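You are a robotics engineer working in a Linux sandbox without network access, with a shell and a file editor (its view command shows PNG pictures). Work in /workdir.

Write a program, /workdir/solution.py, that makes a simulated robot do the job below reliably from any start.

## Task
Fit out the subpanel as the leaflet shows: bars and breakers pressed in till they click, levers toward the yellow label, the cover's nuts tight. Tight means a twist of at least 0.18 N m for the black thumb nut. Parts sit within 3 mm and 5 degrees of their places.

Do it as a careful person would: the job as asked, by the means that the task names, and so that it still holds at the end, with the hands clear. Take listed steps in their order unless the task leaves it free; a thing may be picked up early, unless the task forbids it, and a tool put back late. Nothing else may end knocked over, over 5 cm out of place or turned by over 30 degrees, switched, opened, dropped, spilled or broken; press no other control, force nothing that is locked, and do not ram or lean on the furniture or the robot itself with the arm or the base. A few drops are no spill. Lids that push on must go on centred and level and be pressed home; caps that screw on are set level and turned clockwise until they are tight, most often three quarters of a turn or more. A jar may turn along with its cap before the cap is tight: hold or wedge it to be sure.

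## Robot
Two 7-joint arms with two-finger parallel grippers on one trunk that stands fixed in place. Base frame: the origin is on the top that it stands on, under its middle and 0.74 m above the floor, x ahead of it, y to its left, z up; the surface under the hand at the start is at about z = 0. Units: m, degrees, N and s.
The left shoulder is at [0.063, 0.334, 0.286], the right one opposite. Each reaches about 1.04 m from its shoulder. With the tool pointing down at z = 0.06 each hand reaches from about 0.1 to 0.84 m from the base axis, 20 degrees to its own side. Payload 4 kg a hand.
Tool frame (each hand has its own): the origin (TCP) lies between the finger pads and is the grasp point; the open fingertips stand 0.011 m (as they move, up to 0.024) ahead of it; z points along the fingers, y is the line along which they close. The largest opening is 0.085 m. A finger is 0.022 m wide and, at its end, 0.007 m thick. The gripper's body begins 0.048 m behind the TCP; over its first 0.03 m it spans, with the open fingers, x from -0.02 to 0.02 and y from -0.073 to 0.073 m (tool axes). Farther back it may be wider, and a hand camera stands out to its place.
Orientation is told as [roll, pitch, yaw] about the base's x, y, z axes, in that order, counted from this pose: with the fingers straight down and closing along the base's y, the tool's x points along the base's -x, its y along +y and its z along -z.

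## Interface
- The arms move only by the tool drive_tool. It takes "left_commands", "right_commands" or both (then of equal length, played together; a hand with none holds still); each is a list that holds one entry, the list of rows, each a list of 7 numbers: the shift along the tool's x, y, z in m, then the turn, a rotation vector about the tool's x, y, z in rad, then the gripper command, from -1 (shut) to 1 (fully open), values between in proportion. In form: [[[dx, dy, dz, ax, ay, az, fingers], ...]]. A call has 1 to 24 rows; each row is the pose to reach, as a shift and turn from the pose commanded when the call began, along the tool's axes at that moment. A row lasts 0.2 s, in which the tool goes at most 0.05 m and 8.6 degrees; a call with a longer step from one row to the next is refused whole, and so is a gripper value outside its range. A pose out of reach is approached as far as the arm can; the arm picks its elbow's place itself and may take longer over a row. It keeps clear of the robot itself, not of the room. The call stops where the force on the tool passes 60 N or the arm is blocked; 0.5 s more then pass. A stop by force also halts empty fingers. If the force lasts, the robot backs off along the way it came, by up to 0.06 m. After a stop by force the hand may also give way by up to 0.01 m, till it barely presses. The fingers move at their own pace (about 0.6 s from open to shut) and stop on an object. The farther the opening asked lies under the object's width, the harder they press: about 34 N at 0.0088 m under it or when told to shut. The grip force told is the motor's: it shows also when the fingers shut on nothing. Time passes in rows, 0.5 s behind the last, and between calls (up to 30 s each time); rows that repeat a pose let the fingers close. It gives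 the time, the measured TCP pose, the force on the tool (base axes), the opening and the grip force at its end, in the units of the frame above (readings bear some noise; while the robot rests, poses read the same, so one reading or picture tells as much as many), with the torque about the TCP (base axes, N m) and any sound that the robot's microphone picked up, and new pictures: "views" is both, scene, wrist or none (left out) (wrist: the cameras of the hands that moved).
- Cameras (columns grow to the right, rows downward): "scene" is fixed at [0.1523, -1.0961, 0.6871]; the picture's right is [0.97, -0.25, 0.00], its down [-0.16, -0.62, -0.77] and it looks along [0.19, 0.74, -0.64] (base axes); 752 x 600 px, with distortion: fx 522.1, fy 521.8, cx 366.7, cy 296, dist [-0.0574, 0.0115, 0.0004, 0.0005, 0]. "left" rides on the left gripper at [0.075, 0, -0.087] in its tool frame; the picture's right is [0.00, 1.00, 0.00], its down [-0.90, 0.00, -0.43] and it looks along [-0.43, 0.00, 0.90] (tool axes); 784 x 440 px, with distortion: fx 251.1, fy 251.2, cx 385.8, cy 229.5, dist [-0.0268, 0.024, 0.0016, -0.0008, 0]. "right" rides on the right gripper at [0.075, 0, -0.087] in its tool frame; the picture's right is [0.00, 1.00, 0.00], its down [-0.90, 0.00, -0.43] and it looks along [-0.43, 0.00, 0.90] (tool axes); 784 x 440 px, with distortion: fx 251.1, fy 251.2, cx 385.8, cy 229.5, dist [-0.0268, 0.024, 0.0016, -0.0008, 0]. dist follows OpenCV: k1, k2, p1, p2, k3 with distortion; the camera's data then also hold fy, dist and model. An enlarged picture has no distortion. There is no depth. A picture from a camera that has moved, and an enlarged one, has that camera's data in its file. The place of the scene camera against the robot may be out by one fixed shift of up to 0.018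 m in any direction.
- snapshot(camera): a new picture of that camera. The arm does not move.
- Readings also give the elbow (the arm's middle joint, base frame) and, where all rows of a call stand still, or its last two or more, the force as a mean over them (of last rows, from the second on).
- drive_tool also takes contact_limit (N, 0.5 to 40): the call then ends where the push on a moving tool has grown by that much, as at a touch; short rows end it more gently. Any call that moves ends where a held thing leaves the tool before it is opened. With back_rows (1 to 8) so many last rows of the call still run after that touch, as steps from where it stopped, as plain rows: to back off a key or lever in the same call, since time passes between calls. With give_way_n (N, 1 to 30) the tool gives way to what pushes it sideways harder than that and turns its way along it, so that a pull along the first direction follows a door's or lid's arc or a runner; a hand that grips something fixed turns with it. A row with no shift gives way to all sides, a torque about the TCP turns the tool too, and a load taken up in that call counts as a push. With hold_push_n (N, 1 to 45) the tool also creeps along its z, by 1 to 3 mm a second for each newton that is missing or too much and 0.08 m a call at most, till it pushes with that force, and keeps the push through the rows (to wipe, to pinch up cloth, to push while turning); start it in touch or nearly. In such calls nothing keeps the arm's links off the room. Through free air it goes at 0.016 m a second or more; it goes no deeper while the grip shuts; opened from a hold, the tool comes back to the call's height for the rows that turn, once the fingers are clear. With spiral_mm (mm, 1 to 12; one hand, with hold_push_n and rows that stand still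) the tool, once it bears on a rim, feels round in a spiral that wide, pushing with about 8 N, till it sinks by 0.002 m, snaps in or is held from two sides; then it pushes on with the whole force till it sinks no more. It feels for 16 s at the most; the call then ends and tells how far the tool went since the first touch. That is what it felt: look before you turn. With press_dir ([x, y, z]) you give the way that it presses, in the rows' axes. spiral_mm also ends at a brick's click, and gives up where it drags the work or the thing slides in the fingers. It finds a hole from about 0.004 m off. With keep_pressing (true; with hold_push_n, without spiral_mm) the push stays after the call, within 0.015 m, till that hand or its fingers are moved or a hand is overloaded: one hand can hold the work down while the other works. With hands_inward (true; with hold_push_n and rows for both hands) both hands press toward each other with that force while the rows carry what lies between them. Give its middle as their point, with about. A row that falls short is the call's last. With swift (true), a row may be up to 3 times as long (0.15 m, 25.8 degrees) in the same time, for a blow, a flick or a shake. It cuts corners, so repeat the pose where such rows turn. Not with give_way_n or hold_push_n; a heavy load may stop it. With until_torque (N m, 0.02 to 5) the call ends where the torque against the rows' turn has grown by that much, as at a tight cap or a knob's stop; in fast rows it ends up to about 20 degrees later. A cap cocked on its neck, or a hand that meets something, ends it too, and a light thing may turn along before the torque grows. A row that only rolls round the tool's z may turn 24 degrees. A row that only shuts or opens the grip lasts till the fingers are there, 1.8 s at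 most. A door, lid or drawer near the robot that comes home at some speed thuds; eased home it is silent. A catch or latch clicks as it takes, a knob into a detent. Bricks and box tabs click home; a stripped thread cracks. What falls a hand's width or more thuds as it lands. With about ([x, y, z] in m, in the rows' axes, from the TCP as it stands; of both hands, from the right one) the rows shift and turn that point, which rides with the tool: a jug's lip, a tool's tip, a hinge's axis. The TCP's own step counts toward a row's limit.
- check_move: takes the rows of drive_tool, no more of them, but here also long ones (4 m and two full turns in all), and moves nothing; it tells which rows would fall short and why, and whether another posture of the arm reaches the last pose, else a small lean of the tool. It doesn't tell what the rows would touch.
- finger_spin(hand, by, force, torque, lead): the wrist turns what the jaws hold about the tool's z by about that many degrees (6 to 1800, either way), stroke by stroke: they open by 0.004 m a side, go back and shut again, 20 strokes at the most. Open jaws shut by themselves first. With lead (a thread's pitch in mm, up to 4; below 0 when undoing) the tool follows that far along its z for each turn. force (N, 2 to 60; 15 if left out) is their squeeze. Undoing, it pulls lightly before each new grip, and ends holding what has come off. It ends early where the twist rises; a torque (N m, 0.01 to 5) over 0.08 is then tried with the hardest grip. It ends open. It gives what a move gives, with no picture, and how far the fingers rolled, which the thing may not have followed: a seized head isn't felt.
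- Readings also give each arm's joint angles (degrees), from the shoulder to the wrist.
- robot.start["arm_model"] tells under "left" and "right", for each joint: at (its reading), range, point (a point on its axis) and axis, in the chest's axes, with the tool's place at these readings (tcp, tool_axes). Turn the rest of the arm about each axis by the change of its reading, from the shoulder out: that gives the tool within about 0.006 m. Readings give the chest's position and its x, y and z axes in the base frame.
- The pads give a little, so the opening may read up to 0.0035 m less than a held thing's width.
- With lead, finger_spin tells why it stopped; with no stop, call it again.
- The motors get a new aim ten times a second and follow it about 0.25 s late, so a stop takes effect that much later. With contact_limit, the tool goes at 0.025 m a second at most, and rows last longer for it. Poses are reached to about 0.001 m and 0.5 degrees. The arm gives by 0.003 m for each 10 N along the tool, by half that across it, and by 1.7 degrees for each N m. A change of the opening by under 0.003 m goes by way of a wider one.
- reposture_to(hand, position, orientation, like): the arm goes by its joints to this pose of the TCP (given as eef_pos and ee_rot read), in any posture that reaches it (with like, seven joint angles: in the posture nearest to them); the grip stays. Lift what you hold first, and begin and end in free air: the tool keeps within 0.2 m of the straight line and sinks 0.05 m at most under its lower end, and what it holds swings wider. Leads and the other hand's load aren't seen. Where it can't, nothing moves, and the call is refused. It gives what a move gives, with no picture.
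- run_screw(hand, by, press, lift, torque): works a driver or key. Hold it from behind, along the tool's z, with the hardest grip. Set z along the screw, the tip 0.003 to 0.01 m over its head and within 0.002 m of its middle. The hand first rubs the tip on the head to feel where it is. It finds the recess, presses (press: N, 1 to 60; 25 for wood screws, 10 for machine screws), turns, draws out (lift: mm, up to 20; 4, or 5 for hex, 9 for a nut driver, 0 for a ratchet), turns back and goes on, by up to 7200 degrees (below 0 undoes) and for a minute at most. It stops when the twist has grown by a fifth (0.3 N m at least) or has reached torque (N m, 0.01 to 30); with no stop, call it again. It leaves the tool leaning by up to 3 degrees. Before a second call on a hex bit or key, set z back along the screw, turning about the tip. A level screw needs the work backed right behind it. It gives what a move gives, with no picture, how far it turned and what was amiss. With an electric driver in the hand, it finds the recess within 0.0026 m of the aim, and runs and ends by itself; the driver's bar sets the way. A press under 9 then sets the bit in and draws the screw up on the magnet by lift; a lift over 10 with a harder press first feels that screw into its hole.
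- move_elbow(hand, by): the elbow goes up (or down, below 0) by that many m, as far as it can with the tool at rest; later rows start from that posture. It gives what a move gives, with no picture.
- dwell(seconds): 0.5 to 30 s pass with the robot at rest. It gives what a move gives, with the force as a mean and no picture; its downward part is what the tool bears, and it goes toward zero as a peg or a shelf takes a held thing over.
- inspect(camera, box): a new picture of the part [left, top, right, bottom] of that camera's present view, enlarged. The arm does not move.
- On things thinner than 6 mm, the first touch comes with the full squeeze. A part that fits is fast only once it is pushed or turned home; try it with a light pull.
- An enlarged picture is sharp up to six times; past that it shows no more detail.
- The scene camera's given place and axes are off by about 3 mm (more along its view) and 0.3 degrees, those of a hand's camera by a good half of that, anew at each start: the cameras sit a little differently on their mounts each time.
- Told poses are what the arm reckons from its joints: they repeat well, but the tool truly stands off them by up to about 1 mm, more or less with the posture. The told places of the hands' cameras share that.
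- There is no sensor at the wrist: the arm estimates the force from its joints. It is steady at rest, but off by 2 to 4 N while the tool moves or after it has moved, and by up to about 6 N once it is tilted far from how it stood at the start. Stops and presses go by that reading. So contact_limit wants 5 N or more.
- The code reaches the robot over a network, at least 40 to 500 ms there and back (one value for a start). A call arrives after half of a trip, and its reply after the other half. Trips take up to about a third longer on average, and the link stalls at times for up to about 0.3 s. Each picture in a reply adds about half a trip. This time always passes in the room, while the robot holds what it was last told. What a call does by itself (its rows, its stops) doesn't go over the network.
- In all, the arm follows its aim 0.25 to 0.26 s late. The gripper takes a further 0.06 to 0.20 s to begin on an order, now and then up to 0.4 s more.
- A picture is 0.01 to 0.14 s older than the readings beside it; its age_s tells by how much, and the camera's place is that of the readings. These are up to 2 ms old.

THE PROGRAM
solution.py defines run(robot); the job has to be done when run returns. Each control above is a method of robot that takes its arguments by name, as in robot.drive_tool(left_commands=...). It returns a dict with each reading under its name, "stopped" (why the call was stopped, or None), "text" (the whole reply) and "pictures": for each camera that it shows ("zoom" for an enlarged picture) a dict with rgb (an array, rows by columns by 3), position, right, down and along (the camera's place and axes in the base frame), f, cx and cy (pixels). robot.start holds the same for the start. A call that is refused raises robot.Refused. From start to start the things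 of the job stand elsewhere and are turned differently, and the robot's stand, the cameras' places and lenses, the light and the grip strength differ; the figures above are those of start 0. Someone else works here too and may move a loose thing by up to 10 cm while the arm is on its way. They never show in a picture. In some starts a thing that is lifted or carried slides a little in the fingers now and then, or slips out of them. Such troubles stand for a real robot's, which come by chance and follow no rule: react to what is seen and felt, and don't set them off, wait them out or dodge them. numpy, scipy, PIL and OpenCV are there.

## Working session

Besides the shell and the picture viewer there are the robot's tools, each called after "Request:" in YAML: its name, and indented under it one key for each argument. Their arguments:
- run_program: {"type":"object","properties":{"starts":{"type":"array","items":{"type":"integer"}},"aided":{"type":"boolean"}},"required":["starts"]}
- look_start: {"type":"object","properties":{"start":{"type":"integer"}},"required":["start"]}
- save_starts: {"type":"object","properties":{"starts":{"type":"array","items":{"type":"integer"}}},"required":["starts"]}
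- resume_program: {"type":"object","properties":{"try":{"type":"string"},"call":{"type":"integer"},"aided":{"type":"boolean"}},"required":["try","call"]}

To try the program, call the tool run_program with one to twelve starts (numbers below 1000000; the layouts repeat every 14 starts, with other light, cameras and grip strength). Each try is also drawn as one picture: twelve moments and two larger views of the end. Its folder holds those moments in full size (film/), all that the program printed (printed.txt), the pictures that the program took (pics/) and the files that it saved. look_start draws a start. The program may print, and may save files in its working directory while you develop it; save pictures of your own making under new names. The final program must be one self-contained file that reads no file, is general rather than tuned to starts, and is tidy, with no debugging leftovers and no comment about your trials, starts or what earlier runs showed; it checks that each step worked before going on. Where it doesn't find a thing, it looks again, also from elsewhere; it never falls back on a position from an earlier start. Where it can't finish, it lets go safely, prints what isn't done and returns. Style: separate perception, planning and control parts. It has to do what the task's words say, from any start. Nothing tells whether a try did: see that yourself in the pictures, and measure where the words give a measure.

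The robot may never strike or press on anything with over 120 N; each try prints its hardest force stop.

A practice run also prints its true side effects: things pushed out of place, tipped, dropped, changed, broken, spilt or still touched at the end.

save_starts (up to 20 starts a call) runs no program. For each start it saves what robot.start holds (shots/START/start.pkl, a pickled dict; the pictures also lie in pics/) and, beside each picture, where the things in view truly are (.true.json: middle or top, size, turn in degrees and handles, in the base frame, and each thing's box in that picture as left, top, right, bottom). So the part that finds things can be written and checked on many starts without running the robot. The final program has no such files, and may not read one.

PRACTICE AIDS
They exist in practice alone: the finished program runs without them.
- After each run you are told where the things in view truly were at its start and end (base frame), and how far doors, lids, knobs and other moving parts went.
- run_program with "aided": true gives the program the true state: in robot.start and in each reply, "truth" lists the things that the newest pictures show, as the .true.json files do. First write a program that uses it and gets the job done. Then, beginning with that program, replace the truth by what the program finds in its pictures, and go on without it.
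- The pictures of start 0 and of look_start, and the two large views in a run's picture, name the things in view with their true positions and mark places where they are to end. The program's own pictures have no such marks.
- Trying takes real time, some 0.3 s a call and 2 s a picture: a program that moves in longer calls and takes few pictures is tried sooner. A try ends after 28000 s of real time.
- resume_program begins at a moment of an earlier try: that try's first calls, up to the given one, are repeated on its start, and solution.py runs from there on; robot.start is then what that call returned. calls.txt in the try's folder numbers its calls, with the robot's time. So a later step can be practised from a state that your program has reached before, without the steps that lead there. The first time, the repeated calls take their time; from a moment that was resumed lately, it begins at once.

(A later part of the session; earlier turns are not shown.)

```bash
cd /workdir; cat src/35_track.py src/40_kin.py src/60_arm.py
```

```text
# ======================================================================================================================
# Perception: following things closely
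# ======================================================================================================================

def calibrate(pictures, housing, others):
    """Fit the housing and the camera's place on its hand together, from pictures taken with the hand turned about.

    Each picture alone shows the housing off by the camera's own error, which turns with the hand: that gives a first guess.
    """
    pictures[0].fix[:] = 0
    fits = [settle_on([picture], housing.shape, [housing.pose], others, reach=14, turn_reach=3) for picture in pictures]
    equations = np.vstack([fit.score ** 2 * np.c_[np.eye(3, 2), -picture.told[:3, :3], fit.pose[:3, 3] - TABLE_LEVEL * UP]
                           for fit, picture in zip(fits, pictures)] + [0.1 * np.eye(3, 6, 2)])
    x, y, *pictures[0].fix[:3] = np.linalg.lstsq(equations[:, :5], equations[:, 5], rcond=None)[0]
    guess = standing(x, y, TABLE_LEVEL, yaw_of(max(fits, key=lambda fit: fit.score).pose))
    return refine(pictures, housing.shape, guess, spreads(5, 5, 0.01, 0.01, 0.01, 3), others,
                  reaches=(3, 2, 1, 0.7, 0.6), camera_spread=spreads(2, 2, 3, 0.3, 0.3, 0.3))


def refit_housing(picture, housing, others, point):
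    """The housing as it stands now, most exact at the given point."""
    def from_guess(pose):
        return refine([picture], housing.shape, pose, spreads(2, 2, 0.7, 0.1, 0.1, 0.7), others, frame(point))

    fit = from_guess(housing.pose)
    if fit.score < 0.7:
        wide = from_guess(vote([picture], housing.shape, housing.pose, twists(x=(12, 1.5), y=(12, 1.5), rz=(4, 0.5)), others).pose)
        fit = wide if wide.score > fit.score + 0.12 else fit
    return fit


def refit_resting(pictures, part, others):
    """A loose part from close by. Where it is not clear how it lies, the other ways are tried too."""
    kind, picture = part.kind, pictures[-1]
    found = seen_again(picture, part, others)
    if len(pictures) > 1:
        return judged(picture, kind, refine(pictures, kind.shape, found.pose, spreads(3, 3, 3, 0.1, 0.1, 3), others), others)
    rivals = []
    if found.score < 0.85:
        rivals.append(judged(picture, kind, settle_on([picture], kind.shape, [found.pose], others, reach=28), others))
    if kind is not COVER and (found.score < 0.6 or kind is NUT):
        rivals.append(part_on_ray(picture, kind, picture.project(carry(found.pose, kind.patches.mean(0))), kind.rests, others))
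    return max([found, *rivals], key=lambda thing: thing.score + 0.04 * (thing is found))


def refit_seated(picture, kind, seated, others):
    """A part that should be at this pose in the housing. A nut may still be anywhere on its stud."""
    if not kind.thread:
        return refine([picture], kind.shape, seated, spreads(1, 1, 1, 1, 1, 1), others)
    guess = vote([picture], kind.shape, seated @ shift(z=3 * MM), twists(x=(5, 1), y=(5, 1), z=(6, 3)), others)
    return refine([picture], kind.shape, guess.pose, spreads(2, 2, 4, 0.1, 0.1, 0.1), others)


def refit_held(picture, shape, taken, latest, others):
    """A part's pose in the tool's frame, given how it was taken and how it was last seen.

    It can slide between the pads, though hardly upward, and turn about the line along which they close.
    Of two fits that are about as good, the one that needs the smaller slide is believed.
    """
    tool = picture.tool

    def merit(fit):
        slide = inverse(tool) @ fit.pose @ inverse(taken)
        size = math.hypot(np.linalg.norm(slide[[0, 2], 3]) / MM, math.degrees(rotation_vector(slide[:3, :3])[1]) / 2)
        return fit.score - 0.012 * size - 0.03 * max(0, -slide[2, 3] / MM - 1)

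    kept = [refine([picture], shape, tool @ hold, spreads(0.7, 0.7, 0.4, 0.5, 0.8, 0.8), others, tool) for hold in (taken, latest)]
    guesses = [vote([picture], shape, tool @ shift(z=sunk * MM) @ taken, twists(x=(7, 0.5), ry=(12, 1)), others, tool)
               for sunk in np.arange(0, 15, 2.5)]
    slid = [refine([picture], shape, guess.pose, spreads(1, 0.7, 1, 0.5, 2, 1), others, tool, (1.5, 1, 0.7, 0.6)) for guess in guesses]
    fit = max(kept + slid, key=lambda fit: merit(fit) + 0.03 * any(fit is other for other in kept))
    return Fit(inverse(tool) @ fit.pose, fit.score)

# ======================================================================================================================
# Planning: the arms' kinematics
# ======================================================================================================================

class Chain:
    """One arm's joints, from the model that the robot tells at its start. Angles are in radians."""

    WRIST_TO_TCP = 0.31
    MARGINS = np.radians([6, 6, 6, 0, 6, 6, 6])

    def __init__(self, start, side):
        model = start['arm_model'][side]
        chest = frame(start['chest position'], np.array(start['chest axes']).T)
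        self.zero = np.radians(model['at'])
        self.low, self.high = np.radians(model['range']).T + np.array([self.MARGINS, -self.MARGINS])
        self.low[3], self.high[3] = self.low[3] + math.radians(8), self.high[3] - math.radians(1)
        self.points, self.axes = carry(chest, model['point']), unit(np.array(model['axis']) @ chest[:3, :3].T)
        self.tool = chest @ frame(model['tcp'], Rotation.from_matrix(np.array(model['tool_axes']).T).as_matrix())
        self.cross = np.array([np.cross(np.eye(3), axis) for axis in self.axes])
        self.foot = self.points[0, :2]

    def forward(self, joints):
        """The tool's pose, and a point on each joint's axis with that axis."""
        change = (joints - self.zero)[:, None, None]
        turns = np.eye(3) + np.sin(change) * self.cross + (1 - np.cos(change)) * (self.cross @ self.cross)
        axes, offset = np.eye(3), np.zeros(3)
        points, directions = np.empty((7, 3)), np.empty((7, 3))
        for i in range(7):
            points[i], directions[i] = axes @ self.points[i] + offset, axes @ self.axes[i]
            axes = axes @ turns[i]
            offset = points[i] - axes @ self.points[i]
        return frame(offset, axes) @ self.tool, points, directions

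    def swing(self, joints):
        """The first joint's angle that points the arm at where its wrist is in this posture."""
        x, y = self.forward(joints)[1][5, :2] - self.foot
        return math.atan2(y, x) * np.sign(self.axes[0, 2])

    def solve(self, pose, near=None, leeway=0.0):
        """Joint angles for a tool pose with the elbow straight up, or None. A leeway (m) loosens the joints' limits."""
        wrist = pose[:3, 3] - self.WRIST_TO_TCP * pose[:3, 2] - self.points[1]
        if not 0.22 - leeway < np.linalg.norm(wrist) < 0.75 + leeway:
            return None
        if near is None:
            joints = np.radians([0.0, 25, 0, 90, 0, 65, 0])
            joints[0] = math.atan2(wrist[1], wrist[0]) * np.sign(self.axes[0, 2])
            tool, _, directions = self.forward(joints)
            spin = tool[:3, :3].T @ pose[:3, :3]
            joints[6] = math.atan2(spin[1, 0] - spin[0, 1], spin[0, 0] + spin[1, 1]) * np.sign(directions[6] @ tool[:3, 2])
        else:
            joints = near.copy()
        free = [0, 1, 3, 4, 5, 6]
        for _ in range(25):
            tool, points, directions = self.forward(joints)
            error = np.r_[pose[:3, 3] - tool[:3, 3], 0.3 * cv2.Rodrigues(pose[:3, :3] @ tool[:3, :3].T)[0][:, 0]]
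            if np.abs(error).max() < 0.3 * MM:
                if near is None:
                    joints = (joints + np.pi) % (2 * np.pi) - np.pi
                return joints if (np.minimum(joints - self.low, self.high - joints) > -2 * leeway).all() else None
            slopes = np.vstack([np.cross(directions, tool[:3, 3] - points).T, 0.3 * directions.T])[:, free]
            step = slopes.T @ np.linalg.solve(slopes @ slopes.T + 1e-4 * np.eye(6), error)
            joints[free] += step / max(1, np.abs(step).max() / 0.5)
        return None

    def links(self, joints):
        """Balls that cover the column, upper arm, forearm and wrist: their centres, radii, and which link each is of."""
        tool, points, _ = self.forward(joints)
        corners = [np.r_[self.foot, 0.02], points[1], points[3], points[5], tool[:3, 3] - 0.15 * tool[:3, 2]]
        centres = np.vstack([np.linspace(a, b, 12) for a, b in itertools.pairwise(corners)])
        return centres, np.repeat([0.047, 0.055, 0.048, 0.043], 12), np.repeat(range(4), 12)


# ======================================================================================================================
# Control: one arm
# ======================================================================================================================

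class Link:
    """The line to the robot. It keeps the last readings, and whether the last sound was that of a catch taking."""

    def __init__(self, robot):
        self.robot, self.readings, self.clicked = robot, dict(robot.start), False

    def call(self, control, **arguments):
        try:
            reply = getattr(self.robot, control)(**arguments)
        except self.robot.Refused as refusal:
            raise Trouble(f'{control} was refused: {refusal}') from None
        for sound in re.findall('snap|click|pop', str(reply.get('heard'))):
            self.clicked = sound != 'pop'
        self.readings.update(reply)
        return reply


class Arm:
    """Moves one hand by poses in the base frame and takes its camera's pictures."""

    def __init__(self, link, side):
        self.link, self.side, self.outward = link, side, 1 if side == 'left' else -1
        self.chain = Chain(link.readings, side)
        self.aim, self.opening, self.stopped = self.pose, FULL_OPENING, None
        self.camera_fix, self.calibrated = np.zeros(6), False
        lens = link.readings['pictures'][side]
        self.focal, self.centre = lens['f'], np.array([lens['cx'], lens['cy']])
        self.picture_size = np.array(lens['rgb'].shape[1::-1])

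    def reading(self, name):
        return np.array(self.link.readings[f'{self.side}_{name}'], float)

    @property
    def pose(self):
        return frame(self.reading('eef_pos'), Rotation.from_euler('xyz', self.reading('ee_rot'), degrees=True).as_matrix() @ TOOL_DOWN)

    @property
    def joints(self):
        return np.radians(self.reading('joint angles'))

    @property
    def width(self):
        return float(self.reading('gripper_width'))

    def command(self, control, goal, **arguments):
        """Make a call that should end at the goal. Returns whether it got there without a stop."""
        self.stopped = self.link.call(control, **arguments)['stopped']
        self.aim = self.pose if self.stopped or goal is None else goal
        return not self.stopped

    def rows(self, poses, openings):
        rows = []
        for pose, opening in zip(poses, openings):
            step, fingers = inverse(self.aim) @ pose, float(np.clip(2 * opening / FULL_OPENING - 1, -1, 1))
            rows.append([*step[:3, 3].tolist(), *rotation_vector(step[:3, :3]).tolist(), fingers])
        return {f'{self.side}_commands': [rows]}

    def follow(self, poses, **options):
        """Drive through the poses, one to a row. Returns whether the last one was commanded without a stop."""
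        parts = (poses[first:first + 24] for first in range(0, len(poses), 24))
        return all(self.command('drive_tool', part[-1], views='none', **self.rows(part, [self.opening] * 24), **options) for part in parts)

    def steps(self, waypoints, step, rest=0):
        """Rows along the waypoints, none longer than `step` or 7.5 degrees, easing in and out."""
        poses = [self.aim, *waypoints]
        lengths = [max(distance(a, b) / step, angle_between(a, b) / 7.5, 1e-6) for a, b in itertools.pairwise(poses)]
        marks = np.r_[0, np.cumsum(lengths)]
        sizes = np.ones(math.ceil(marks[-1] - 1e-3) or 1)
        if len(sizes) > 2:
            sizes = np.r_[0.35, 0.7, sizes[2:], 0.65, 0.3]
        rows = []
        for mark in np.cumsum(sizes) / sizes.sum() * marks[-1]:
            i = min(np.searchsorted(marks, mark, 'right') - 1, len(lengths) - 1)
            rows.append(blend(poses[i], poses[i + 1], min(1.0, (mark - marks[i]) / lengths[i])))
        return rows + rows[-1:] * rest

    def move(self, *waypoints, step=0.044, rest=0, **options):
        return self.follow(self.steps(waypoints, step, rest), **options)

    def settle(self, target):
        """Go to a pose nearby in free air and take out what error remains."""
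        self.move(target, step=0.02, rest=1)
        for _ in range(2):
            if distance(self.pose, target) < 0.3 * MM and angle_between(self.pose, target) < 0.25:
                break
            self.aim = self.pose
            self.follow([target] * 2)

    def lower(self, depth, force):
        """Go straight down slowly until the push has grown by the force. Returns whether it did."""
        return not self.move(shift(z=-depth) @ self.aim, step=1.8 * MM, contact_limit=force)

    def reposture(self, joints, halvings=4):
        """Go by the joints to a posture, in shorter stretches if the way is refused as a whole."""
        pose = self.chain.forward(joints)[0]
        angles = Rotation.from_matrix(pose[:3, :3] @ TOOL_DOWN).as_euler('xyz', degrees=True)
        try:
            return self.command('reposture_to', pose, hand=self.side, position=pose[:3, 3].tolist(), orientation=angles.tolist(),
                                like=np.degrees(joints).tolist())
        except Trouble:
            if not halvings:
                raise
        return all(self.reposture(goal, halvings - 1) for goal in ((self.joints + joints) / 2, joints))

    def set_fingers(self, opening):
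        self.opening = min(opening, FULL_OPENING)
        self.follow([self.aim])

    def stroke(self, poses, squeeze, stages):
        """Shut the fingers to `squeeze` and turn through the poses, in so many stages.

        Returns whether the opening changed from stage to stage: the pads then slide over the ridges of what they hold.
        """
        self.set_fingers(squeeze)
        widths = [self.width]
        for stage in np.array_split(poses, stages):
            if not self.follow(list(stage)):
                raise Trouble(f'the {self.side} hand was stopped: {self.stopped}')
            widths.append(self.width)
        return np.ptp(widths) > 0.5 * MM

    def meets_torque(self, torque, degrees):
        """Turn what is between the fingers clockwise, by so many degrees at most. Returns whether it resists with the torque."""
        self.command('finger_spin', None, hand=self.side, by=degrees, force=30, torque=torque, lead=THREAD_PITCH / MM)
        self.opening = self.width
        return 'torque' in str(self.stopped)

    def look(self, points, margin=0.0):
        """An enlarged picture that holds these points and a margin around them."""
        local = carry(inverse(self.pose @ CAMERA_ON_TOOL), np.atleast_2d(points))
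        depth = np.maximum(local[:, 2:], 0.02)
        pixels, border = self.centre + self.focal * local[:, :2] / depth, self.focal * margin / depth + 4
        low, high = (np.clip(v, 0, self.picture_size) for v in ((pixels - border).min(0), (pixels + border).max(0)))
        size = self.picture_size * max(((high - low) / self.picture_size).max(), 1 / 6)
        corner = np.clip((low + high - size) / 2, 0, self.picture_size - size)
        return self.picture(corner, size)

    def look_around(self, share):
        """A picture of a share of the camera's view, on the side away from the fingers."""
        return self.picture(np.array([self.picture_size[0] * (1 - share) / 2, 0]), self.picture_size * share)

    def picture(self, corner, size):
        reply = self.link.call('inspect', camera=self.side, box=[int(round(v)) for v in (*corner, *(corner + size))])
        return Picture(reply['pictures']['zoom'], self.camera_fix, self.pose, self.width)
```

```bash
cd /workdir; cat src/45_plan.py
```

```text
# ======================================================================================================================
# Planning: room, routes and grips
# ======================================================================================================================

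TRAVEL_HEIGHT = 0.13
# How much wider than a part the fingers open to take it (the first that there is room for), and to let it go.
SLACKS, RELEASE = (12 * MM, 8 * MM, 5 * MM), 8 * MM
LEEWAY = 6 * MM
# How far a loose part may stand from where it was seen in the survey.
LOOSE_DOUBT = 3 * MM
FITTING_LEANS = (0, 7.5, 15, 22.5)
# The mast's pole between the arms, as balls.
POLE = (np.linspace((0, 0, 0.1), (-0.12, 0, 0.8), 30), np.full(30, 0.024))

# A part's pose in the tool's frame, its width between the pads, the tool's lean, and whether the hold serves for fitting.
Hold = collections.namedtuple('Hold', 'pose width cost lean fits')
# The posture from which a hand can come straight down to a pose with its fingers so far open, and a cost for tightness.
Access = collections.namedtuple('Access', 'joints opening cost')
# One trip of a part: to a `seat` in the housing's frame, or else to a `place` on the table.
Transfer = collections.namedtuple('Transfer', 'cost arm part hold seat place')
Pick = collections.namedtuple('Pick', 'cost arm hold joints')
WayIn = collections.namedtuple('WayIn', 'arm hold seat access')
# Strokes that turn a nut clockwise by `arc` degrees from the yaw `first` in its seat; `joints` is the posture above that.
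Strokes = collections.namedtuple('Strokes', 'cost arm hold first arc joints')
View = collections.namedtuple('View', 'arm joints yaw offset')


def cheapest(options):
    return min(options, key=lambda option: option.cost, default=None)


def travel(postures):
    """About how many seconds the arm needs to pass through the postures."""
    return sum(0.8 + math.degrees(np.abs(b - a).max()) / 20 for a, b in itertools.pairwise(postures))


def yaw_gap(a, b):
    return abs((a - b + 180) % 360 - 180)


def hold_for(grip, lean, less=0.0):
    """The hold with the tool leaning about the line along which the fingers close, and drawn back by `less`."""
    tool = frame(grip.centre) @ grip.facing @ turn('y', lean) @ frame(axes=TOOL_DOWN)
    return Hold(inverse(tool @ shift(z=grip.bite - less - fingertip(grip.width))), grip.width, abs(lean) / 5 + less / MM, abs(lean), False)


@functools.cache
def holds_of(kind):
    """All the ways to hold a part, the plainest first."""
    holds = []
    for (number, grip), lean in itertools.product(enumerate(kind.grips + kind.spare_grips), np.arange(-135, 136, 7.5)):
        spare, corner = number >= len(kind.grips), 9 * MM * np.abs([math.sin(math.radians(lean)), math.cos(math.radians(lean))]).min()
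        fits = not spare and abs(lean) in FITTING_LEANS
        for less in np.arange(0, min(grip.bite + corner, 10 * MM) + 0.01 * MM, 2.5 * MM):
            hold = hold_for(grip, lean, less)
            points = hand_points(inverse(hold.pose), grip.width + 4 * MM)
            if kind.shape.gap(points[np.linalg.norm(points - kind.shape.middle, axis=1) < kind.shape.radius + 0.02]).min() > 0.9 * MM:
                holds += [hold._replace(pose=turn('z', flip) @ hold.pose, cost=hold.cost + spare, fits=fits) for flip in (0, 180)]
                fits = False
    return sorted(holds, key=lambda hold: hold.cost)


def from_above(pose, hold):
    """Whether the hand comes from above, with its fingers side by side, to hold a part that is so posed."""
    up = hold.pose[:3, :3] @ pose[2, :3]
    return up[2] < -0.56 and abs(up[1]) < 0.2


def ball_gap(points, centres, radii):
    """Each point's distance from the nearest ball."""
    return (cdist(points, centres) - radii).min(1)


@functools.cache
def gripper_points(opening_mm):
    """Points along the gripper's edges, and the corners of its fingertips."""
    sides = [side * (opening_mm / 2 + thickness) * MM for side in (-1, 1) for thickness in (0, 7)]
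    return np.vstack([gripper_shape(opening_mm).points, *itertools.product((-11 * MM, 11 * MM), sides, [fingertip(opening_mm * MM)])])


def hand_points(tool, opening, load=None):
    """Points on the gripper, and on the load (a shape and its pose in the tool's frame)."""
    points = gripper_points(round(opening / MM))
    return carry(tool, points if load is None else np.vstack([points, carry(load[1], load[0].points)]))


def raised(tool, opening, load=None):
    """The pose straight above at which the hand and its load pass over everything."""
    return shift(z=max(0.0, TRAVEL_HEIGHT - hand_points(tool, opening, load)[:, 2].min())) @ tool


class Planner:
    """Finds postures, routes and grips that keep clear of the things and of the robot itself.

    A margin is the room that is left beyond what is wanted; it is below zero where things come too close.
    """

    def __init__(self, table, arms):
        self.table, self.arms, self.failed_grasps = table, arms, []
        self.parking = {arm: arm.chain.solve(pointing_down(0.17, arm.outward * 0.67, 0.30, -60 * arm.outward)) for arm in arms}

    def other(self, arm):
        return self.arms[1 - self.arms.index(arm)]

    def gaps(self, points, without=(), floor=0.0):
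        """Each point's distance from the floor's level and the things, as far as it is under 6 cm."""
        gaps = np.minimum(points[:, 2] - floor, 0.06)
        for thing in self.table.things(without):
            local = carry(inverse(thing.pose), points)
            near = (np.abs(local - thing.shape.middle) < thing.shape.size / 2 + 0.06).all(1)
            if near.any():
                gaps[near] = np.minimum(gaps[near], thing.shape.gap(local[near]) - (LOOSE_DOUBT if thing.kind else 0))
        return gaps

    def arm_margin(self, arm, joints, points, other_joints, without=()):
        """The margin of the links and the given points of the hand to the robot, and of the links to the things."""
        centres, radii, link = arm.chain.links(joints)
        other = self.other(arm).chain
        hand = carry(other.forward(other_joints)[0], [(0, 0, -0.02), (0, 0, -0.09), (0.06, 0, -0.12)])
        balls = [np.concatenate(v) for v in zip(other.links(other_joints), (hand, np.full(3, 0.075)), POLE)]
        moving = link > 0
        return min(ball_gap(points[::3], *balls).min() - 0.015,
                   ball_gap(points[::3], centres[link < 2], radii[link < 2]).min() - 0.012,
                   (ball_gap(centres[moving], *balls) - radii[moving]).min() - 0.015,
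                   (self.gaps(centres[moving], without) - radii[moving]).min() + 0.01)

    def travel_margin(self, arm, joints, opening, load=None, other_joints=None):
        """The margin of a posture that the arm passes through on its travels."""
        points = hand_points(arm.chain.forward(joints)[0], opening, load)
        return min(points[:, 2].min() - (TRAVEL_HEIGHT - 0.015), self.gaps(points[::3]).min() - 0.015,
                   self.arm_margin(arm, joints, points, self.other(arm).joints if other_joints is None else other_joints))

    def route(self, arm, goal, load=None):
        """Postures that lead from the present one to the goal, each within a short swing of the one before."""
        def drawn_in(swing, roll, height):
            joints = arm.chain.solve(pointing_down(*arm.chain.foot + (0.33, 0), height, 0) @ turn('z', 180))
            return np.r_[arm.chain.swing(swing), joints[1:6], roll[6]]

        def margin(joints):
            return self.travel_margin(arm, joints, arm.width, load)

        def keeps(postures, least):
            return all(margin(a + share * (b - a)) > least for a, b in itertools.pairwise(postures)
                       for share in np.linspace(0, 1, 2 + int(np.abs(b - a).max() / 0.08))[1:])

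        start, ways = arm.joints, [[]]
        for height in (0.25, 0.36):
            first, last = drawn_in(start, start, height), drawn_in(goal, goal, height)
            ways += [[(first + last) / 2], [first], [last], [first, last],
                     [first, drawn_in(start, goal, height), last], [first, drawn_in(goal, start, height), last]]
        backed = [self.backed_off(arm, joints) for joints in (start, goal)]
        ways += [[*before, *way, *after] for way in ways for before, after in (([backed[0]], []), ([], [backed[1]]), ([backed[0]], [backed[1]]))]
        ways.sort(key=lambda way: travel([start, *way, goal]))
        at_ends = min(0, margin(start), margin(goal))
        for least, way in itertools.product((at_ends - 2 * MM, at_ends - 8 * MM), ways):
            if keeps([start, *way, goal], least):
                return [p for a, b in itertools.pairwise([start, *way, goal])
                        for p in np.linspace(a, b, 2 + int(abs(arm.chain.swing(b) - arm.chain.swing(a)) / 1.2))[1:]]
        raise Trouble(f'the {arm.side} arm has no free way')

    @staticmethod
    def backed_off(arm, joints):
        """A posture near this one with the hand higher and farther from the robot."""
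        tool = arm.chain.forward(joints)[0]
        inward = unit(np.r_[arm.chain.foot - tool[:2, 3], 0]) * (np.linalg.norm(arm.chain.foot - tool[:2, 3]) > 0.5)
        posture = arm.chain.solve(frame((0.08, 0, 0.04) + 0.08 * inward) @ tool, joints)
        return joints if posture is None else posture

    def start_cost(self, arm, joints):
        """About how long it takes to clear the other arm away, calibrate this one and bring it into a posture."""
        other = self.other(arm)
        clearing = 0 if self.is_parked(other) else travel([other.joints, self.parking[other]]) + 5
        return clearing + 15 * (not arm.calibrated) + travel([arm.joints, joints])

    def is_parked(self, arm):
        return distance(arm.pose, arm.chain.forward(self.parking[arm])[0]) < 0.02

    def views(self, arms, point, offsets, height):
        """Postures from which a hand's camera looks down on a point that lies one of the offsets ahead of it."""
        for arm, yaw, offset in itertools.product(arms, range(0, 360, 15), offsets):
            tool = standing(*point[:2], height, yaw) @ pointing_down(CAMERA_ON_TOOL[0, 3] - offset, 0, 0, 0)
            joints = arm.chain.solve(tool)
            if joints is not None and self.travel_margin(arm, joints, FULL_OPENING, None, self.parking[self.other(arm)]) > 0.01:
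                yield View(arm, joints, yaw, offset)

    def search_view(self, point, earlier):
        """A view of the point, from another side than the earlier ones."""
        def cost(view):
            novelty = min([90, *(yaw_gap(view.yaw, v.yaw) for v in earlier)])
            return self.start_cost(view.arm, view.joints) + 100 * view.offset - novelty / 3
        return min(self.views(self.arms, point, (0.07, 0.17), 0.26), key=cost, default=None)

    def second_view(self, arm, point):
        """A view of the point with this hand, from another side than its present one."""
        yaw = yaw_of(arm.pose @ frame(axes=TOOL_DOWN))
        views = (view for view in self.views([arm], point, (0.07,), 0.2) if yaw_gap(view.yaw, yaw) > 50)
        return min(views, key=lambda view: travel([arm.joints, view.joints]), default=None)

    def housing_views(self, arm):
        """Three views of the housing from far apart, if possible facing its long walls."""
        housing = self.table.housing.pose

        def merit(views):
            apart = min(yaw_gap(a.yaw, b.yaw) for a, b in itertools.combinations(views, 2))
            walls = sum(any(v.offset > 0.15 and yaw_gap(v.yaw, yaw_of(housing) + side) < 25 for v in views) for side in (90, -90))
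            return min(apart, 80) + 40 * walls - travel([arm.joints, *(v.joints for v in views)])

        views = sorted(self.views([arm], housing[:3, 3], (0.1, 0.2), 0.24), key=lambda v: v.joints[6])
        triples = [*itertools.combinations(views, 3), *itertools.combinations(views[::-1], 3)]
        if not triples:
            raise Trouble(f'the {arm.side} hand cannot look at the housing')
        return max(triples, key=merit)

    def access(self, arm, pose, hold, part, slacks=(RELEASE,), leeway=0.0):
        """How the arm gets down to the part in this hold, were the part at this pose; None if it cannot.

        With a leeway, a plan that was made before is kept although the margins have shrunk a little.
        """
        tool, load, without = pose @ inverse(hold.pose), (part.shape, hold.pose), [part]
        if (joints := arm.chain.solve(tool, leeway=leeway)) is None:
            return None
        floor = min(carry(pose, part.shape.points)[:, 2].min(), 4 * MM)

        def clearance(slack):
            points = hand_points(tool, min(hold.width + slack, FULL_OPENING))
            return min(self.gaps(points, without, floor).min(), slack / 2)

        slack = max(slacks, key=clearance)
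        opening, gap = min(hold.width + slack, FULL_OPENING), clearance(slack)
        if gap < 1.2 * MM - leeway / 8:
            return None
        top, margin, at_limit, wrist_bend = raised(tool, opening, load), np.inf, np.inf, np.inf
        for share in (0, 0.5, 1):
            tool_there = blend(tool, top, share)
            if (joints := arm.chain.solve(tool_there, joints, leeway)) is None:
                return None
            points = hand_points(tool_there, opening, load)
            margin = min(margin, self.arm_margin(arm, joints, points, self.parking[self.other(arm)], without))
            at_limit = min(at_limit, np.degrees(np.minimum(joints - arm.chain.low, arm.chain.high - joints)).min())
            wrist_bend = min(wrist_bend, abs(math.degrees(joints[5])))
            if margin < -leeway:
                return None
        cost = 2 * max(0, slacks[0] / 2 - gap) / MM + 0.5 * max(0, 14 - hand_points(tool, opening)[:, 2].min() / MM)
        cost += 0.5 * max(0, 10 - at_limit) + 0.6 * max(0, 35 - wrist_bend) + max(0, 12 - margin / MM)
        cost += 25 * sum(distance(tool, t) < 0.006 and angle_between(tool, t) < 20 for t in self.failed_grasps)
        return Access(joints, opening, cost)

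    def ways_in(self, part, seat):
        """The ways to bring a part into the seat. The tool leans only as far as it must to have room."""
        ways, known = [], {}
        for lean in FITTING_LEANS:
            holds = [hold for hold in holds_of(part.kind) if hold.fits and hold.lean == lean]
            for arm, hold, degrees in itertools.product(self.arms, holds, part.kind.turns):
                turned = seat @ turn('z', degrees)
                key = arm, (np.round(turned @ inverse(hold.pose), 3) + 0.0).tobytes()
                if key not in known:
                    known[key] = self.access(arm, self.table.housing.pose @ turned, hold, part)
                if known[key]:
                    ways.append(WayIn(arm, hold, turned, known[key]))
            if any(way.access.cost < 7 for way in ways):
                break
        return ways

    def fitting(self, part, pose, ways):
        """The best trip straight into the seat by one of these ways, for a part at this pose; or None."""
        transfers = []
        for _, group in itertools.groupby(ways if tilt_of(pose) < 15 else (), lambda way: (way.arm, id(way.hold))):
            group = list(group)
            if pick := self.access(group[0].arm, pose, group[0].hold, part, SLACKS):
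                for arm, hold, seat, put in group:
                    cost = self.start_cost(arm, pick.joints) + travel([pick.joints, put.joints]) + pick.cost + 2 * put.cost
                    transfers.append(Transfer(cost + hold.cost, arm, part, hold, seat, None))
        return cheapest(transfers)

    def strokes(self, seat):
        """The best strokes for running a nut down at this seat, or None. The tool leans only where it has no room to roll."""
        nut, options = Thing(NUT.shape, self.table.housing.pose @ seat, NUT), []
        for size in FITTING_LEANS:
            for arm, lean in itertools.product(self.arms, {size, -size}):
                hold = hold_for(NUT.grips[0], lean)
                free = [self.access(arm, nut.pose @ turn('z', -15 * i), hold, nut, SLACKS[:1]) for i in range(24)] * 2
                for first, count in itertools.product(range(24), range(4, 14)):
                    arc = free[first:first + count]
                    if all(arc) and np.abs(np.diff([access.joints for access in arc], axis=0)).max() < 1:
                        cost = self.start_cost(arm, arc[0].joints) + 4 * max(access.cost for access in arc) + 600 / (count - 1) + 5 * size
                        options.append(Strokes(cost, arm, hold, -15 * first, 15 * (count - 1), arc[0].joints))
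            if options and cheapest(options).cost < 100:
                break
        return cheapest(options)

    def free_spots(self, part, seat):
        """Spots on the bare table, the handiest for this part and its seat first."""
        room = self.table.room[self.table.room[:, 2] > part.shape.size[:2].min() / 2 + 0.02]
        room = room[self.gaps(np.c_[room[:, :2], np.full(len(room), 0.07)], [part]) > 0.035]
        from_feet = cdist(room[:, :2], [arm.chain.foot for arm in self.arms]).min(1)
        goal = carry(self.table.housing.pose, seat[:3, 3])
        cost = np.linalg.norm(room[:, :2] - goal[:2], axis=1) + 0.5 * np.linalg.norm(room[:, :2] - part.middle[:2], axis=1)
        cost += 5 * np.maximum(0, 0.25 - from_feet) - 4 * np.minimum(room[:, 2], 0.07)
        spots = []
        for spot in room[np.argsort(cost), :2]:
            if all(np.linalg.norm(spot - other) > 0.05 for other in spots):
                spots.append(spot)
        return spots[:25]

    def fits_on_table(self, part, pose):
        points = carry(pose, part.shape.points[::5])
        room = self.table.room[cdist(points[:, :2], self.table.room[:, :2]).argmin(1), 2]
        gaps = [shape.gap(carry(inverse(at), points)).min() for shape, at in self.table.bodies([part])]
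        return room.min() > 0.014 and min(gaps) > 0.025

    def places(self, part, seat, rest):
        """Poses on the table in which the part can be laid, a list for each spot."""
        for spot in self.free_spots(part, seat):
            poses = [standing(*spot, 0, yaw) @ rest for yaw in range(0, 360, 30)]
            yield [pose for pose in poses if self.fits_on_table(part, pose)]

    def setting_down(self, part, picks, places, onward):
        """The best trip with one of the picks to one of the places. `onward` tells the cost of going on from a place."""
        transfers = []
        for poses in places:
            puts = [Transfer(pick.cost + travel([pick.joints, put.joints]) + put.cost, pick.arm, part, pick.hold, None, pose)
                    for pose, pick in itertools.product(poses, picks)
                    if (put := self.access(pick.arm, pose, pick.hold, part))]
            options = {id(put.place): put for put in sorted(puts, key=lambda put: -put.cost)}
            for put in sorted(options.values(), key=lambda put: put.cost)[:6]:
                if following := onward(put.place):
                    transfers.append(put._replace(cost=put.cost + following.cost))
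            if len(transfers) > 5:
                break
        return cheapest(transfers)

    def picks(self, part, pose, rest, count):
        """The best few ways to take up a part at this pose so that it can be laid down in the given rest."""
        picks = []
        for hold in holds_of(part.kind):
            if len(picks) >= count and 2 * hold.cost > sorted(pick.cost for pick in picks)[count - 1]:
                break
            laid = hand_points(rest @ inverse(hold.pose), hold.width + RELEASE) if from_above(pose, hold) and from_above(rest, hold) else None
            for arm in self.arms if laid is not None and laid[:, 2].min() > 1.5 * MM else ():
                if access := self.access(arm, pose, hold, part, SLACKS):
                    cost = 2 * hold.cost + access.cost + 0.5 * self.start_cost(arm, access.joints)
                    picks.append(Pick(cost, arm, hold, access.joints))
        picks.sort(key=lambda pick: pick.cost)
        return picks[:count] + [pick for pick in picks[count:] if pick.arm is not picks[0].arm][:1]

    def relay(self, part, seat, ways):
        """A trip to a better place on the table, for a part that lies too near an arm's foot, too far off or tumbled."""
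        def onward(rest, place):
            if tilt_of(rest) == 0:
                return self.fitting(part, place, ways)
            return cheapest(pick for better in part.kind.better_rests(rest) for pick in self.picks(part, place, better, 1))

        lying = part.kind.rest_of(part.pose)
        for rest in [*part.kind.better_rests(lying), lying]:
            picks = self.picks(part, part.pose, rest, 3)
            if picks and (transfer := self.setting_down(part, picks, self.places(part, seat, rest), functools.partial(onward, rest))):
                return transfer
        return None

    def transfer(self, kind, seat):
        """The next trip that brings a part of this kind to the seat, or nearer to it."""
        parts = sorted((part for part in self.table.parts if part.kind is kind), key=lambda part: tilt_of(part.pose))
        ways = self.ways_in(parts[0], seat) if parts else []
        direct = cheapest(filter(None, (self.fitting(part, part.pose, ways) for part in parts)))
        return direct or next(filter(None, (self.relay(part, seat, ways) for part in parts if ways)), None)

    def laying_aside(self, arm, part, hold, seat):
        """Where an arm can lay down the part that it holds, or None."""
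        pick = Pick(0, arm, hold, arm.joints)
        for rest in part.kind.rests:
            if from_above(rest, hold) and (transfer := self.setting_down(part, [pick], self.places(part, seat, rest), lambda _: pick)):
                return transfer.place
        return None
```

```bash
cd /workdir; cat src/70_job.py
```

```text
# ======================================================================================================================
# Control: the job
# ======================================================================================================================

class Fitter:
    """Works through the leaflet's steps with one arm at a time, while the other waits out of the way."""

    ATTEMPTS, SEARCHES = 12, 3
    HOVER = 4 * MM
    TIGHTENING_TORQUE = 0.25
    # Where to try next, when a part does not go into its seat: x and y in millimetres, and degrees.
    FEELERS = [standing(x * MM, y * MM, 0, yaw) for x, y, yaw in (
        (0, 0, 0), (0, 0, 0), (0.9, 0, 0), (-0.9, 0, 0), (0, 0.9, 0), (0, -0.9, 0), (0, 0, 0.35), (0, 0, -0.35),
        (1.8, 0, 0), (-1.8, 0, 0), (0, 1.8, 0), (0, -1.8, 0))]

    def __init__(self, robot):
        self.link, self.table = Link(robot), Table()
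        self.arms = [Arm(self.link, 'left'), Arm(self.link, 'right')]
        self.planner = Planner(self.table, self.arms)
        self.steps = list(STEPS)
        self.arm, self.held, self.hold, self.taken = self.arms[0], None, None, None
        self.last_seen, self.searches, self.label_known, self.placed = [], 0, False, None

    # Moving about

    @property
    def load(self):
        return self.held and (self.held.shape, self.hold.pose)

    def go(self, arm, joints):
        if np.abs(joints - arm.joints).max() < 0.02:
            return
        for posture in self.planner.route(arm, joints, self.load):
            arrived = arm.reposture(posture)
            self.check_grip()
            if not arrived:
                raise Trouble(f'the {arm.side} arm was stopped: {arm.stopped}')

    def take_over(self, arm):
        """Clear the other arm away, so that this one can work."""
        other = self.planner.other(arm)
        if not self.planner.is_parked(other):
            self.go(other, self.planner.parking[other])
        self.arm = arm

    def prepare(self, arm):
        self.take_over(arm)
        if not arm.calibrated:
            self.study_housing()

    def rise(self):
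        top = raised(self.arm.aim, self.arm.width, self.load)
        if distance(top, self.arm.aim) > 3 * MM:
            self.arm.move(top, step=0.02, rest=1)
        self.check_grip()

    def go_and_open(self, arm, joints):
        self.go(arm, joints)
        arm.set_fingers(FULL_OPENING)

    # Finding the things

    def missing(self):
        needed = collections.Counter(kind for kind, _ in self.steps)
        return list((needed - collections.Counter(part.kind for part in self.table.parts)).elements())

    def survey(self):
        """Look over the whole table with both hands, until the housing is found."""
        outer_first = sorted(self.arms, key=lambda arm: -abs(arm.pose[1, 3]))
        for x, aside in ((0.33, 0.0), (0.3, -0.08), (0.36, 0.06)):
            def station(arm, y):
                return arm.chain.solve(pointing_down(x, arm.outward * (y + aside), 0.34, -90 * arm.outward))

            for arm in outer_first[::-1]:
                self.go(arm, station(arm, 0.6))
            pictures = []
            for self.arm in outer_first:
                for y in (0.6, 0.35, 0.09):
                    self.go_and_open(self.arm, station(self.arm, y))
                    pictures.append(self.arm.look_around(0.65))
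                if self.arm is outer_first[0]:
                    self.go(self.arm, self.planner.parking[self.arm])
            housing = find_housing(pictures)
            if housing.score > 0.45:
                self.table.housing, self.table.span = Thing(HOUSING, housing.pose), find_span(pictures)
                leaflet = find_leaflet(pictures, [(HOUSING, housing.pose)])
                if leaflet.score > 0.3:
                    self.table.leaflet = Thing(LEAFLET, leaflet.pose)
                self.take_stock(pictures)
                self.table.room = find_room(pictures, self.table)
                return
        raise Trouble('the housing was not found')

    def forget(self, part):
        self.last_seen.insert(0, part.middle)
        self.table.parts.remove(part)

    def take_stock(self, pictures):
        """Drop the parts that are no longer where they were, and find those that are missing."""
        for part in list(self.table.parts):
            others = self.table.bodies([part])
            views = [p for p in pictures if in_plain_view(p, part.middle, others) and unit(p.eye - part.middle)[2] > 0.8]
            if views and part.kind is not COVER and max(seen_again(p, part, others).score for p in views) < 0.35:
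                self.forget(part)
        self.table.parts += find_parts(pictures, self.missing(), self.table)

    def search(self, kind):
        """Look for a missing part where something was last seen, from several sides, and then all over the table."""
        start = self.last_seen[0] if self.last_seen else self.arm.pose[:3, 3]
        grid = [np.array([x, y, 0]) for x in (0.2, 0.42) for y in np.linspace(self.table.span[0] + 0.13, self.table.span[1] - 0.13, 6)]
        places = [*(self.last_seen[:2] * 3), *sorted(grid, key=lambda place: np.linalg.norm(place - start))]
        views = []
        for place in places:
            if kind not in self.missing():
                break
            if view := self.planner.search_view(place, views[-2:]):
                views.append(view)
                self.take_over(view.arm)
                self.go_and_open(view.arm, view.joints)
                self.take_stock([view.arm.look_around(0.7)])
        if not self.missing():
            self.last_seen.clear()

    def study_housing(self):
        """From three sides: find the camera's true place on the working hand, and the wall that bears the label."""
        arm, housing = self.arm, self.table.housing
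        pictures = []
        for view in self.planner.housing_views(arm):
            self.go_and_open(arm, view.joints)
            pictures.append(arm.look(housing.corners))
        fit = calibrate(pictures, housing, self.table.bodies([housing]))
        if fit.score < 0.6:
            arm.camera_fix[:] = 0
            self.find_housing_again(pictures)
            raise Trouble('the housing is not where it was')
        housing.pose = fit.pose
        if not self.label_known:
            evidence = label_evidence(pictures, housing.pose)
            if abs(evidence) < 0.2:
                raise Trouble('the yellow label was not seen')
            housing.pose, self.label_known = housing.pose @ turn('z', 0 if evidence > 0 else 180), True
        arm.calibrated = True

    def find_housing_again(self, pictures):
        housing = self.table.housing
        fit = find_housing(pictures, housing.shape)
        if fit.score > 0.5:
            housing.pose = fit.pose @ turn('z', 0 if yaw_gap(yaw_of(fit.pose), yaw_of(housing.pose)) < 90 else 180)

    # Taking a part

    def check_grip(self):
        if self.held and self.arm.width < self.hold.width - 5 * MM:
            self.last_seen.insert(0, (self.arm.pose @ self.hold.pose)[:3, 3])
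            self.held = None
            raise Trouble('it slipped out of the fingers')

    def watch(self, part, pictures):
        """Take one more picture of a loose part and bring its pose up to date."""
        pictures.append(self.arm.look(part.corners, 0.012))
        found = refit_resting(pictures, part, self.table.bodies([part]))
        if found.score < LEAST_SCORE:
            self.forget(part)
            self.rise()
            self.arm.set_fingers(FULL_OPENING)
            self.take_stock([self.arm.look_around(0.85)])
            raise Trouble('it is not where it was')
        part.pose = part.kind.nearest_alike(found.pose, part.pose)

    def pick(self, part, hold):
        arm, pictures = self.arm, []

        def access(greatest_change):
            found = self.planner.access(arm, part.pose, hold, part, SLACKS, LEEWAY)
            if not found or np.abs(found.joints - arm.joints).max() > greatest_change:
                raise Trouble('it lies otherwise than it seemed')
            return found

        self.go_and_open(arm, access(np.inf).joints)
        self.watch(part, pictures)
        grasp, opening = part.pose @ inverse(hold.pose), access(0.6).opening
        arm.opening = opening
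        self.planner.failed_grasps.append(grasp)
        arm.move(raised(grasp, opening, (part.shape, hold.pose)), step=0.02, rest=1)
        if not arm.move(shift(z=0.03) @ grasp, step=5 * MM, rest=1, contact_limit=8):
            raise Trouble('the hand met something on its way down')
        self.watch(part, pictures)
        grasp = part.pose @ inverse(hold.pose)
        arm.settle(shift(z=0.03) @ grasp)
        if not arm.move(grasp, step=3 * MM, rest=1, contact_limit=7) and arm.pose[2, 3] > grasp[2, 3] + 2.5 * MM:
            raise Trouble('the fingers met something')
        in_hand = inverse(arm.pose) @ part.pose
        arm.set_fingers(0)
        if abs(arm.width - hold.width) > 3.5 * MM:
            arm.set_fingers(opening)
            self.rise()
            self.forget(part)
            raise Trouble('the fingers did not close on it as they should')
        self.planner.failed_grasps.pop()
        self.table.parts.remove(part)
        self.taken = frame((in_hand[0, 3], hold.pose[1, 3], in_hand[2, 3]), hold.pose[:3, :3])
        self.held, self.hold = part, hold._replace(pose=self.taken)
        self.rise()

    # Putting it down

    def tool_for(self, pose):
        return pose @ inverse(self.hold.pose)

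    def carry_over(self, pose):
        access = self.planner.access(self.arm, pose, self.hold, self.held, leeway=LEEWAY)
        if not access:
            raise Trouble('the hand cannot get down with it there')
        self.go(self.arm, access.joints)
        self.arm.follow([self.arm.aim])

    def let_go(self):
        part, part.pose = self.held, self.arm.pose @ self.hold.pose
        self.held = None
        self.arm.set_fingers(self.hold.width + RELEASE)
        return part

    def set_down(self, place):
        self.carry_over(place)
        held = self.arm.pose @ self.hold.pose
        picture = self.arm.look(carry(held, self.held.shape.corners), 0.015)
        fit = refit_held(picture, self.held.shape, self.taken, self.hold.pose, self.table.bodies())
        if fit.score > 0.45 and self.planner.access(self.arm, place, self.hold._replace(pose=fit.pose), self.held, leeway=LEEWAY):
            self.hold = self.hold._replace(pose=fit.pose)
        self.arm.move(raised(self.tool_for(place), self.hold.width, self.load), step=0.02)
        if self.arm.move(shift(z=0.008) @ self.tool_for(place), step=5 * MM, contact_limit=7):
            self.arm.lower(0.016, 6)
        self.check_grip()
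        if (self.arm.pose @ self.hold.pose)[2, 3] > place[2, 3] + 8 * MM:
            self.table.room[np.linalg.norm(self.table.room[:, :2] - place[:2, 3], axis=1) < 0.08, 2] = 0
            raise Trouble('something is in the way where it should be laid down')
        part = self.let_go()
        part.pose = place
        self.table.parts.append(part)
        self.rise()

    def sight(self, seat):
        """See in one picture how the part sits in the fingers and where the housing stands."""
        housing, part = self.table.housing, self.held
        self.check_grip()
        point = carry(housing.pose, seat[:3, 3])
        around = point + 0.06 * np.array([(1, 0, 0), (-1, 0, 0), (0, 1, 0), (0, -1, 0)])
        picture = self.arm.look([*carry(self.arm.pose @ self.hold.pose, part.shape.corners), *around], 0.004)
        held = refit_held(picture, part.shape, self.taken, self.hold.pose, self.table.bodies())
        if held.score < 0.4:
            raise Trouble('it does not sit in the fingers as it should')
        self.hold = self.hold._replace(pose=held.pose)
        fit = refit_housing(picture, housing, [*self.table.bodies([housing]), (part.shape, picture.tool @ held.pose)], point)
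        if fit.score < 0.45:
            self.arm.calibrated = False
            raise Trouble('the housing is not where it was')
        housing.pose = fit.pose

    def press(self, seat):
        """Push the part down into its seat. Returns whether it is home."""
        kind = self.held.kind
        self.link.clicked = False
        for force in (8, 16, 24):
            def height():
                return (inverse(self.table.housing.pose @ seat) @ self.arm.pose @ self.hold.pose)[2, 3] - kind.thread

            self.arm.lower(max(height(), 0) + 0.004 + force * 0.4 * MM, force)
            self.check_grip()
            if self.link.clicked if kind.clicks else height() < 3.5 * MM and force > 8:
                return True
            if height() > 3.5 * MM and force > 8:
                break
        return False

    def install(self, seat):
        arm, housing, kind = self.arm, self.table.housing, self.held.kind

        def over_seat(offset):
            return self.tool_for(housing.pose @ shift(z=kind.lead_in + self.HOVER) @ offset)

        self.carry_over(housing.pose @ seat)
        self.sight(seat)
        if not self.planner.access(arm, housing.pose @ seat, self.hold, self.held, leeway=LEEWAY):
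            raise Trouble('it has slid too far in the fingers')
        beside = over_seat(shift(x=kind.aside) @ seat)
        arm.settle(raised(beside, self.hold.width, self.load))
        arm.move(beside, step=5 * MM, rest=1, contact_limit=8)
        for number, feeler in enumerate(self.FEELERS):
            if number < 2:
                self.sight(seat)
            arm.settle(over_seat(seat @ feeler))
            if self.press(seat):
                self.let_go()
                return
            arm.move(over_seat(seat @ feeler), step=0.01, rest=1)
        raise Trouble('it does not go into its seat')

    def look_at_seat(self, kind, seat):
        housing = self.table.housing
        corners = carry(housing.pose @ seat, kind.shape.corners)
        picture = self.arm.look(corners, 0.03)
        fit = refit_housing(picture, housing, [*self.table.bodies([housing]), (kind.shape, housing.pose @ seat)], corners.mean(0))
        housing.pose = fit.pose if fit.score > 0.45 else housing.pose
        return refit_seated(picture, kind, housing.pose @ seat, self.table.bodies())

    def seen_in_seat(self, kind, seat):
        """From above, with the hand clear: the pose, in its seat's frame, of the part that has been placed there."""
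        self.rise()
        point = carry(self.table.housing.pose, seat[:3, 3])
        fit = self.look_at_seat(kind, seat)
        if fit.score < 0.3 and (view := self.planner.second_view(self.arm, point)):
            self.go(self.arm, view.joints)
            fit = self.look_at_seat(kind, seat)
        if fit.score < 0.3:
            self.last_seen.insert(0, point)
            self.placed = None
            raise Trouble('it has not stayed in its seat')
        return inverse(self.table.housing.pose @ seat) @ fit.pose

    def run_down(self, seat, strokes, offset):
        """Turn a nut that stands so far from its seat, stroke by stroke, until it holds against the hardest grip."""
        arm, hold, height = self.arm, strokes.hold, max(0.0, offset[2])
        angles = strokes.first - np.linspace(0, strokes.arc, 1 + math.ceil(strokes.arc / (8 if hold.lean else 23)))

        def arc():
            return [self.table.housing.pose @ seat @ standing(*offset[:2], height, yaw) @ inverse(hold.pose) for yaw in angles]

        arm.opening = hold.width + SLACKS[0]
        arm.settle(raised(arc()[0], arm.opening))
        if not arm.move(arc()[0], step=5 * MM, rest=1, contact_limit=8):
            raise Trouble('the hand met something on its way down')
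        sliding = 0
        for _ in range(math.ceil((height / THREAD_PITCH + 4) * 360 / strokes.arc)):
            stages = min(len(angles) - 1, 4) if height < 1.5 * MM else 1
            sliding = sliding + 1 if arm.stroke(arc()[1:], hold.width - 9 * MM, stages) else 0
            height = max(0.0, height - strokes.arc / 360 * THREAD_PITCH)
            arm.opening = hold.width + RELEASE
            arm.follow([arm.aim, *arc()[::-1]])
            if sliding > 1:
                return
        raise Trouble('it does not tighten on its stud')

    def tighten(self, seat):
        """Run down the nut that has been set on its stud, try its twist where the hand stands upright, and see that it is down."""
        self.rise()
        strokes = self.planner.strokes(seat)
        if not strokes:
            raise Trouble('there is no room to turn it')
        self.prepare(strokes.arm)
        self.go(strokes.arm, strokes.joints)
        offset = self.seen_in_seat(NUT, seat)[:3, 3]
        self.go(strokes.arm, strokes.joints)
        self.run_down(seat, strokes, offset)
        if not strokes.hold.lean and not self.arm.meets_torque(self.TIGHTENING_TORQUE, min(strokes.arc, 60)):
            raise Trouble('it is not tight yet')
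        if self.seen_in_seat(NUT, seat)[2, 3] > max(4.5 * MM, offset[2] - NUT.thread / 2):
            raise Trouble('it is not down yet')

    # The steps

    def regain_order(self, seat):
        """After a setback: get the hand up, and lay down what it holds."""
        self.check_grip()
        self.rise()
        if self.held:
            place = self.planner.laying_aside(self.arm, self.held, self.hold, seat)
            self.set_down(self.held.pose if place is None else place)

    def fetch(self, kind, seat):
        """Bring a part one trip nearer to its seat, or into it."""
        if kind in self.missing() and self.searches < self.SEARCHES:
            self.search(kind)
            self.searches += kind in self.missing()
        transfer = self.planner.transfer(kind, seat)
        if transfer and not transfer.arm.calibrated:
            self.prepare(transfer.arm)
            transfer = self.planner.transfer(kind, seat)
        if not transfer:
            for part in [part for part in self.table.parts if part.kind is kind]:
                self.forget(part)
            raise Trouble('none is in sight and within reach')
        self.prepare(transfer.arm)
        self.pick(transfer.part, transfer.hold)
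        if transfer.seat is None:
            self.set_down(transfer.place)
        else:
            self.install(transfer.seat)
            self.placed = transfer.seat

    def advance(self, kind, seat):
        """Take a step as far as one trip goes. Returns whether the part is fitted now."""
        self.regain_order(seat)
        if self.placed is None:
            self.fetch(kind, seat)
        if self.placed is None:
            return False
        if kind.thread:
            self.tighten(seat)
        elif np.linalg.norm(self.seen_in_seat(kind, self.placed)[:3, 3]) > 3 * MM and not kind.clicks:
            raise Trouble('it is not home in its seat')
        self.placed = None
        return True

    def do_step(self):
        kind, offset = self.steps[0][0], np.array(self.steps[0][1]) * MM
        self.planner.failed_grasps.clear()
        self.searches = 0
        for _ in range(self.ATTEMPTS):
            try:
                if self.advance(kind, frame(offset)):
                    self.table.housing.shape = self.table.housing.shape.joined(kind.shape, offset)
                    self.steps.pop(0)
                    return
            except Trouble as trouble:
                print(f'{kind.name}: {trouble}')
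        raise Trouble(f'the {kind.name} could not be fitted')

    def withdraw(self):
        """Lay down whatever is held, and take both hands clear."""
        try:
            self.regain_order(np.eye(4))
        except Trouble:
            if self.held:
                self.arm.lower(TRAVEL_HEIGHT + 0.05, 6)
                self.let_go()
                self.rise()
        with contextlib.suppress(Trouble):
            self.take_over(self.planner.other(self.arm))


def run(robot):
    fitter = Fitter(robot)
    try:
        fitter.survey()
        while fitter.steps:
            fitter.do_step()
        print('The subpanel is fitted out.')
    except Trouble as trouble:
        print(f'Stopped, as {trouble}. Not done: {", ".join(kind.name for kind, _ in fitter.steps)}.')
    fitter.withdraw()
```

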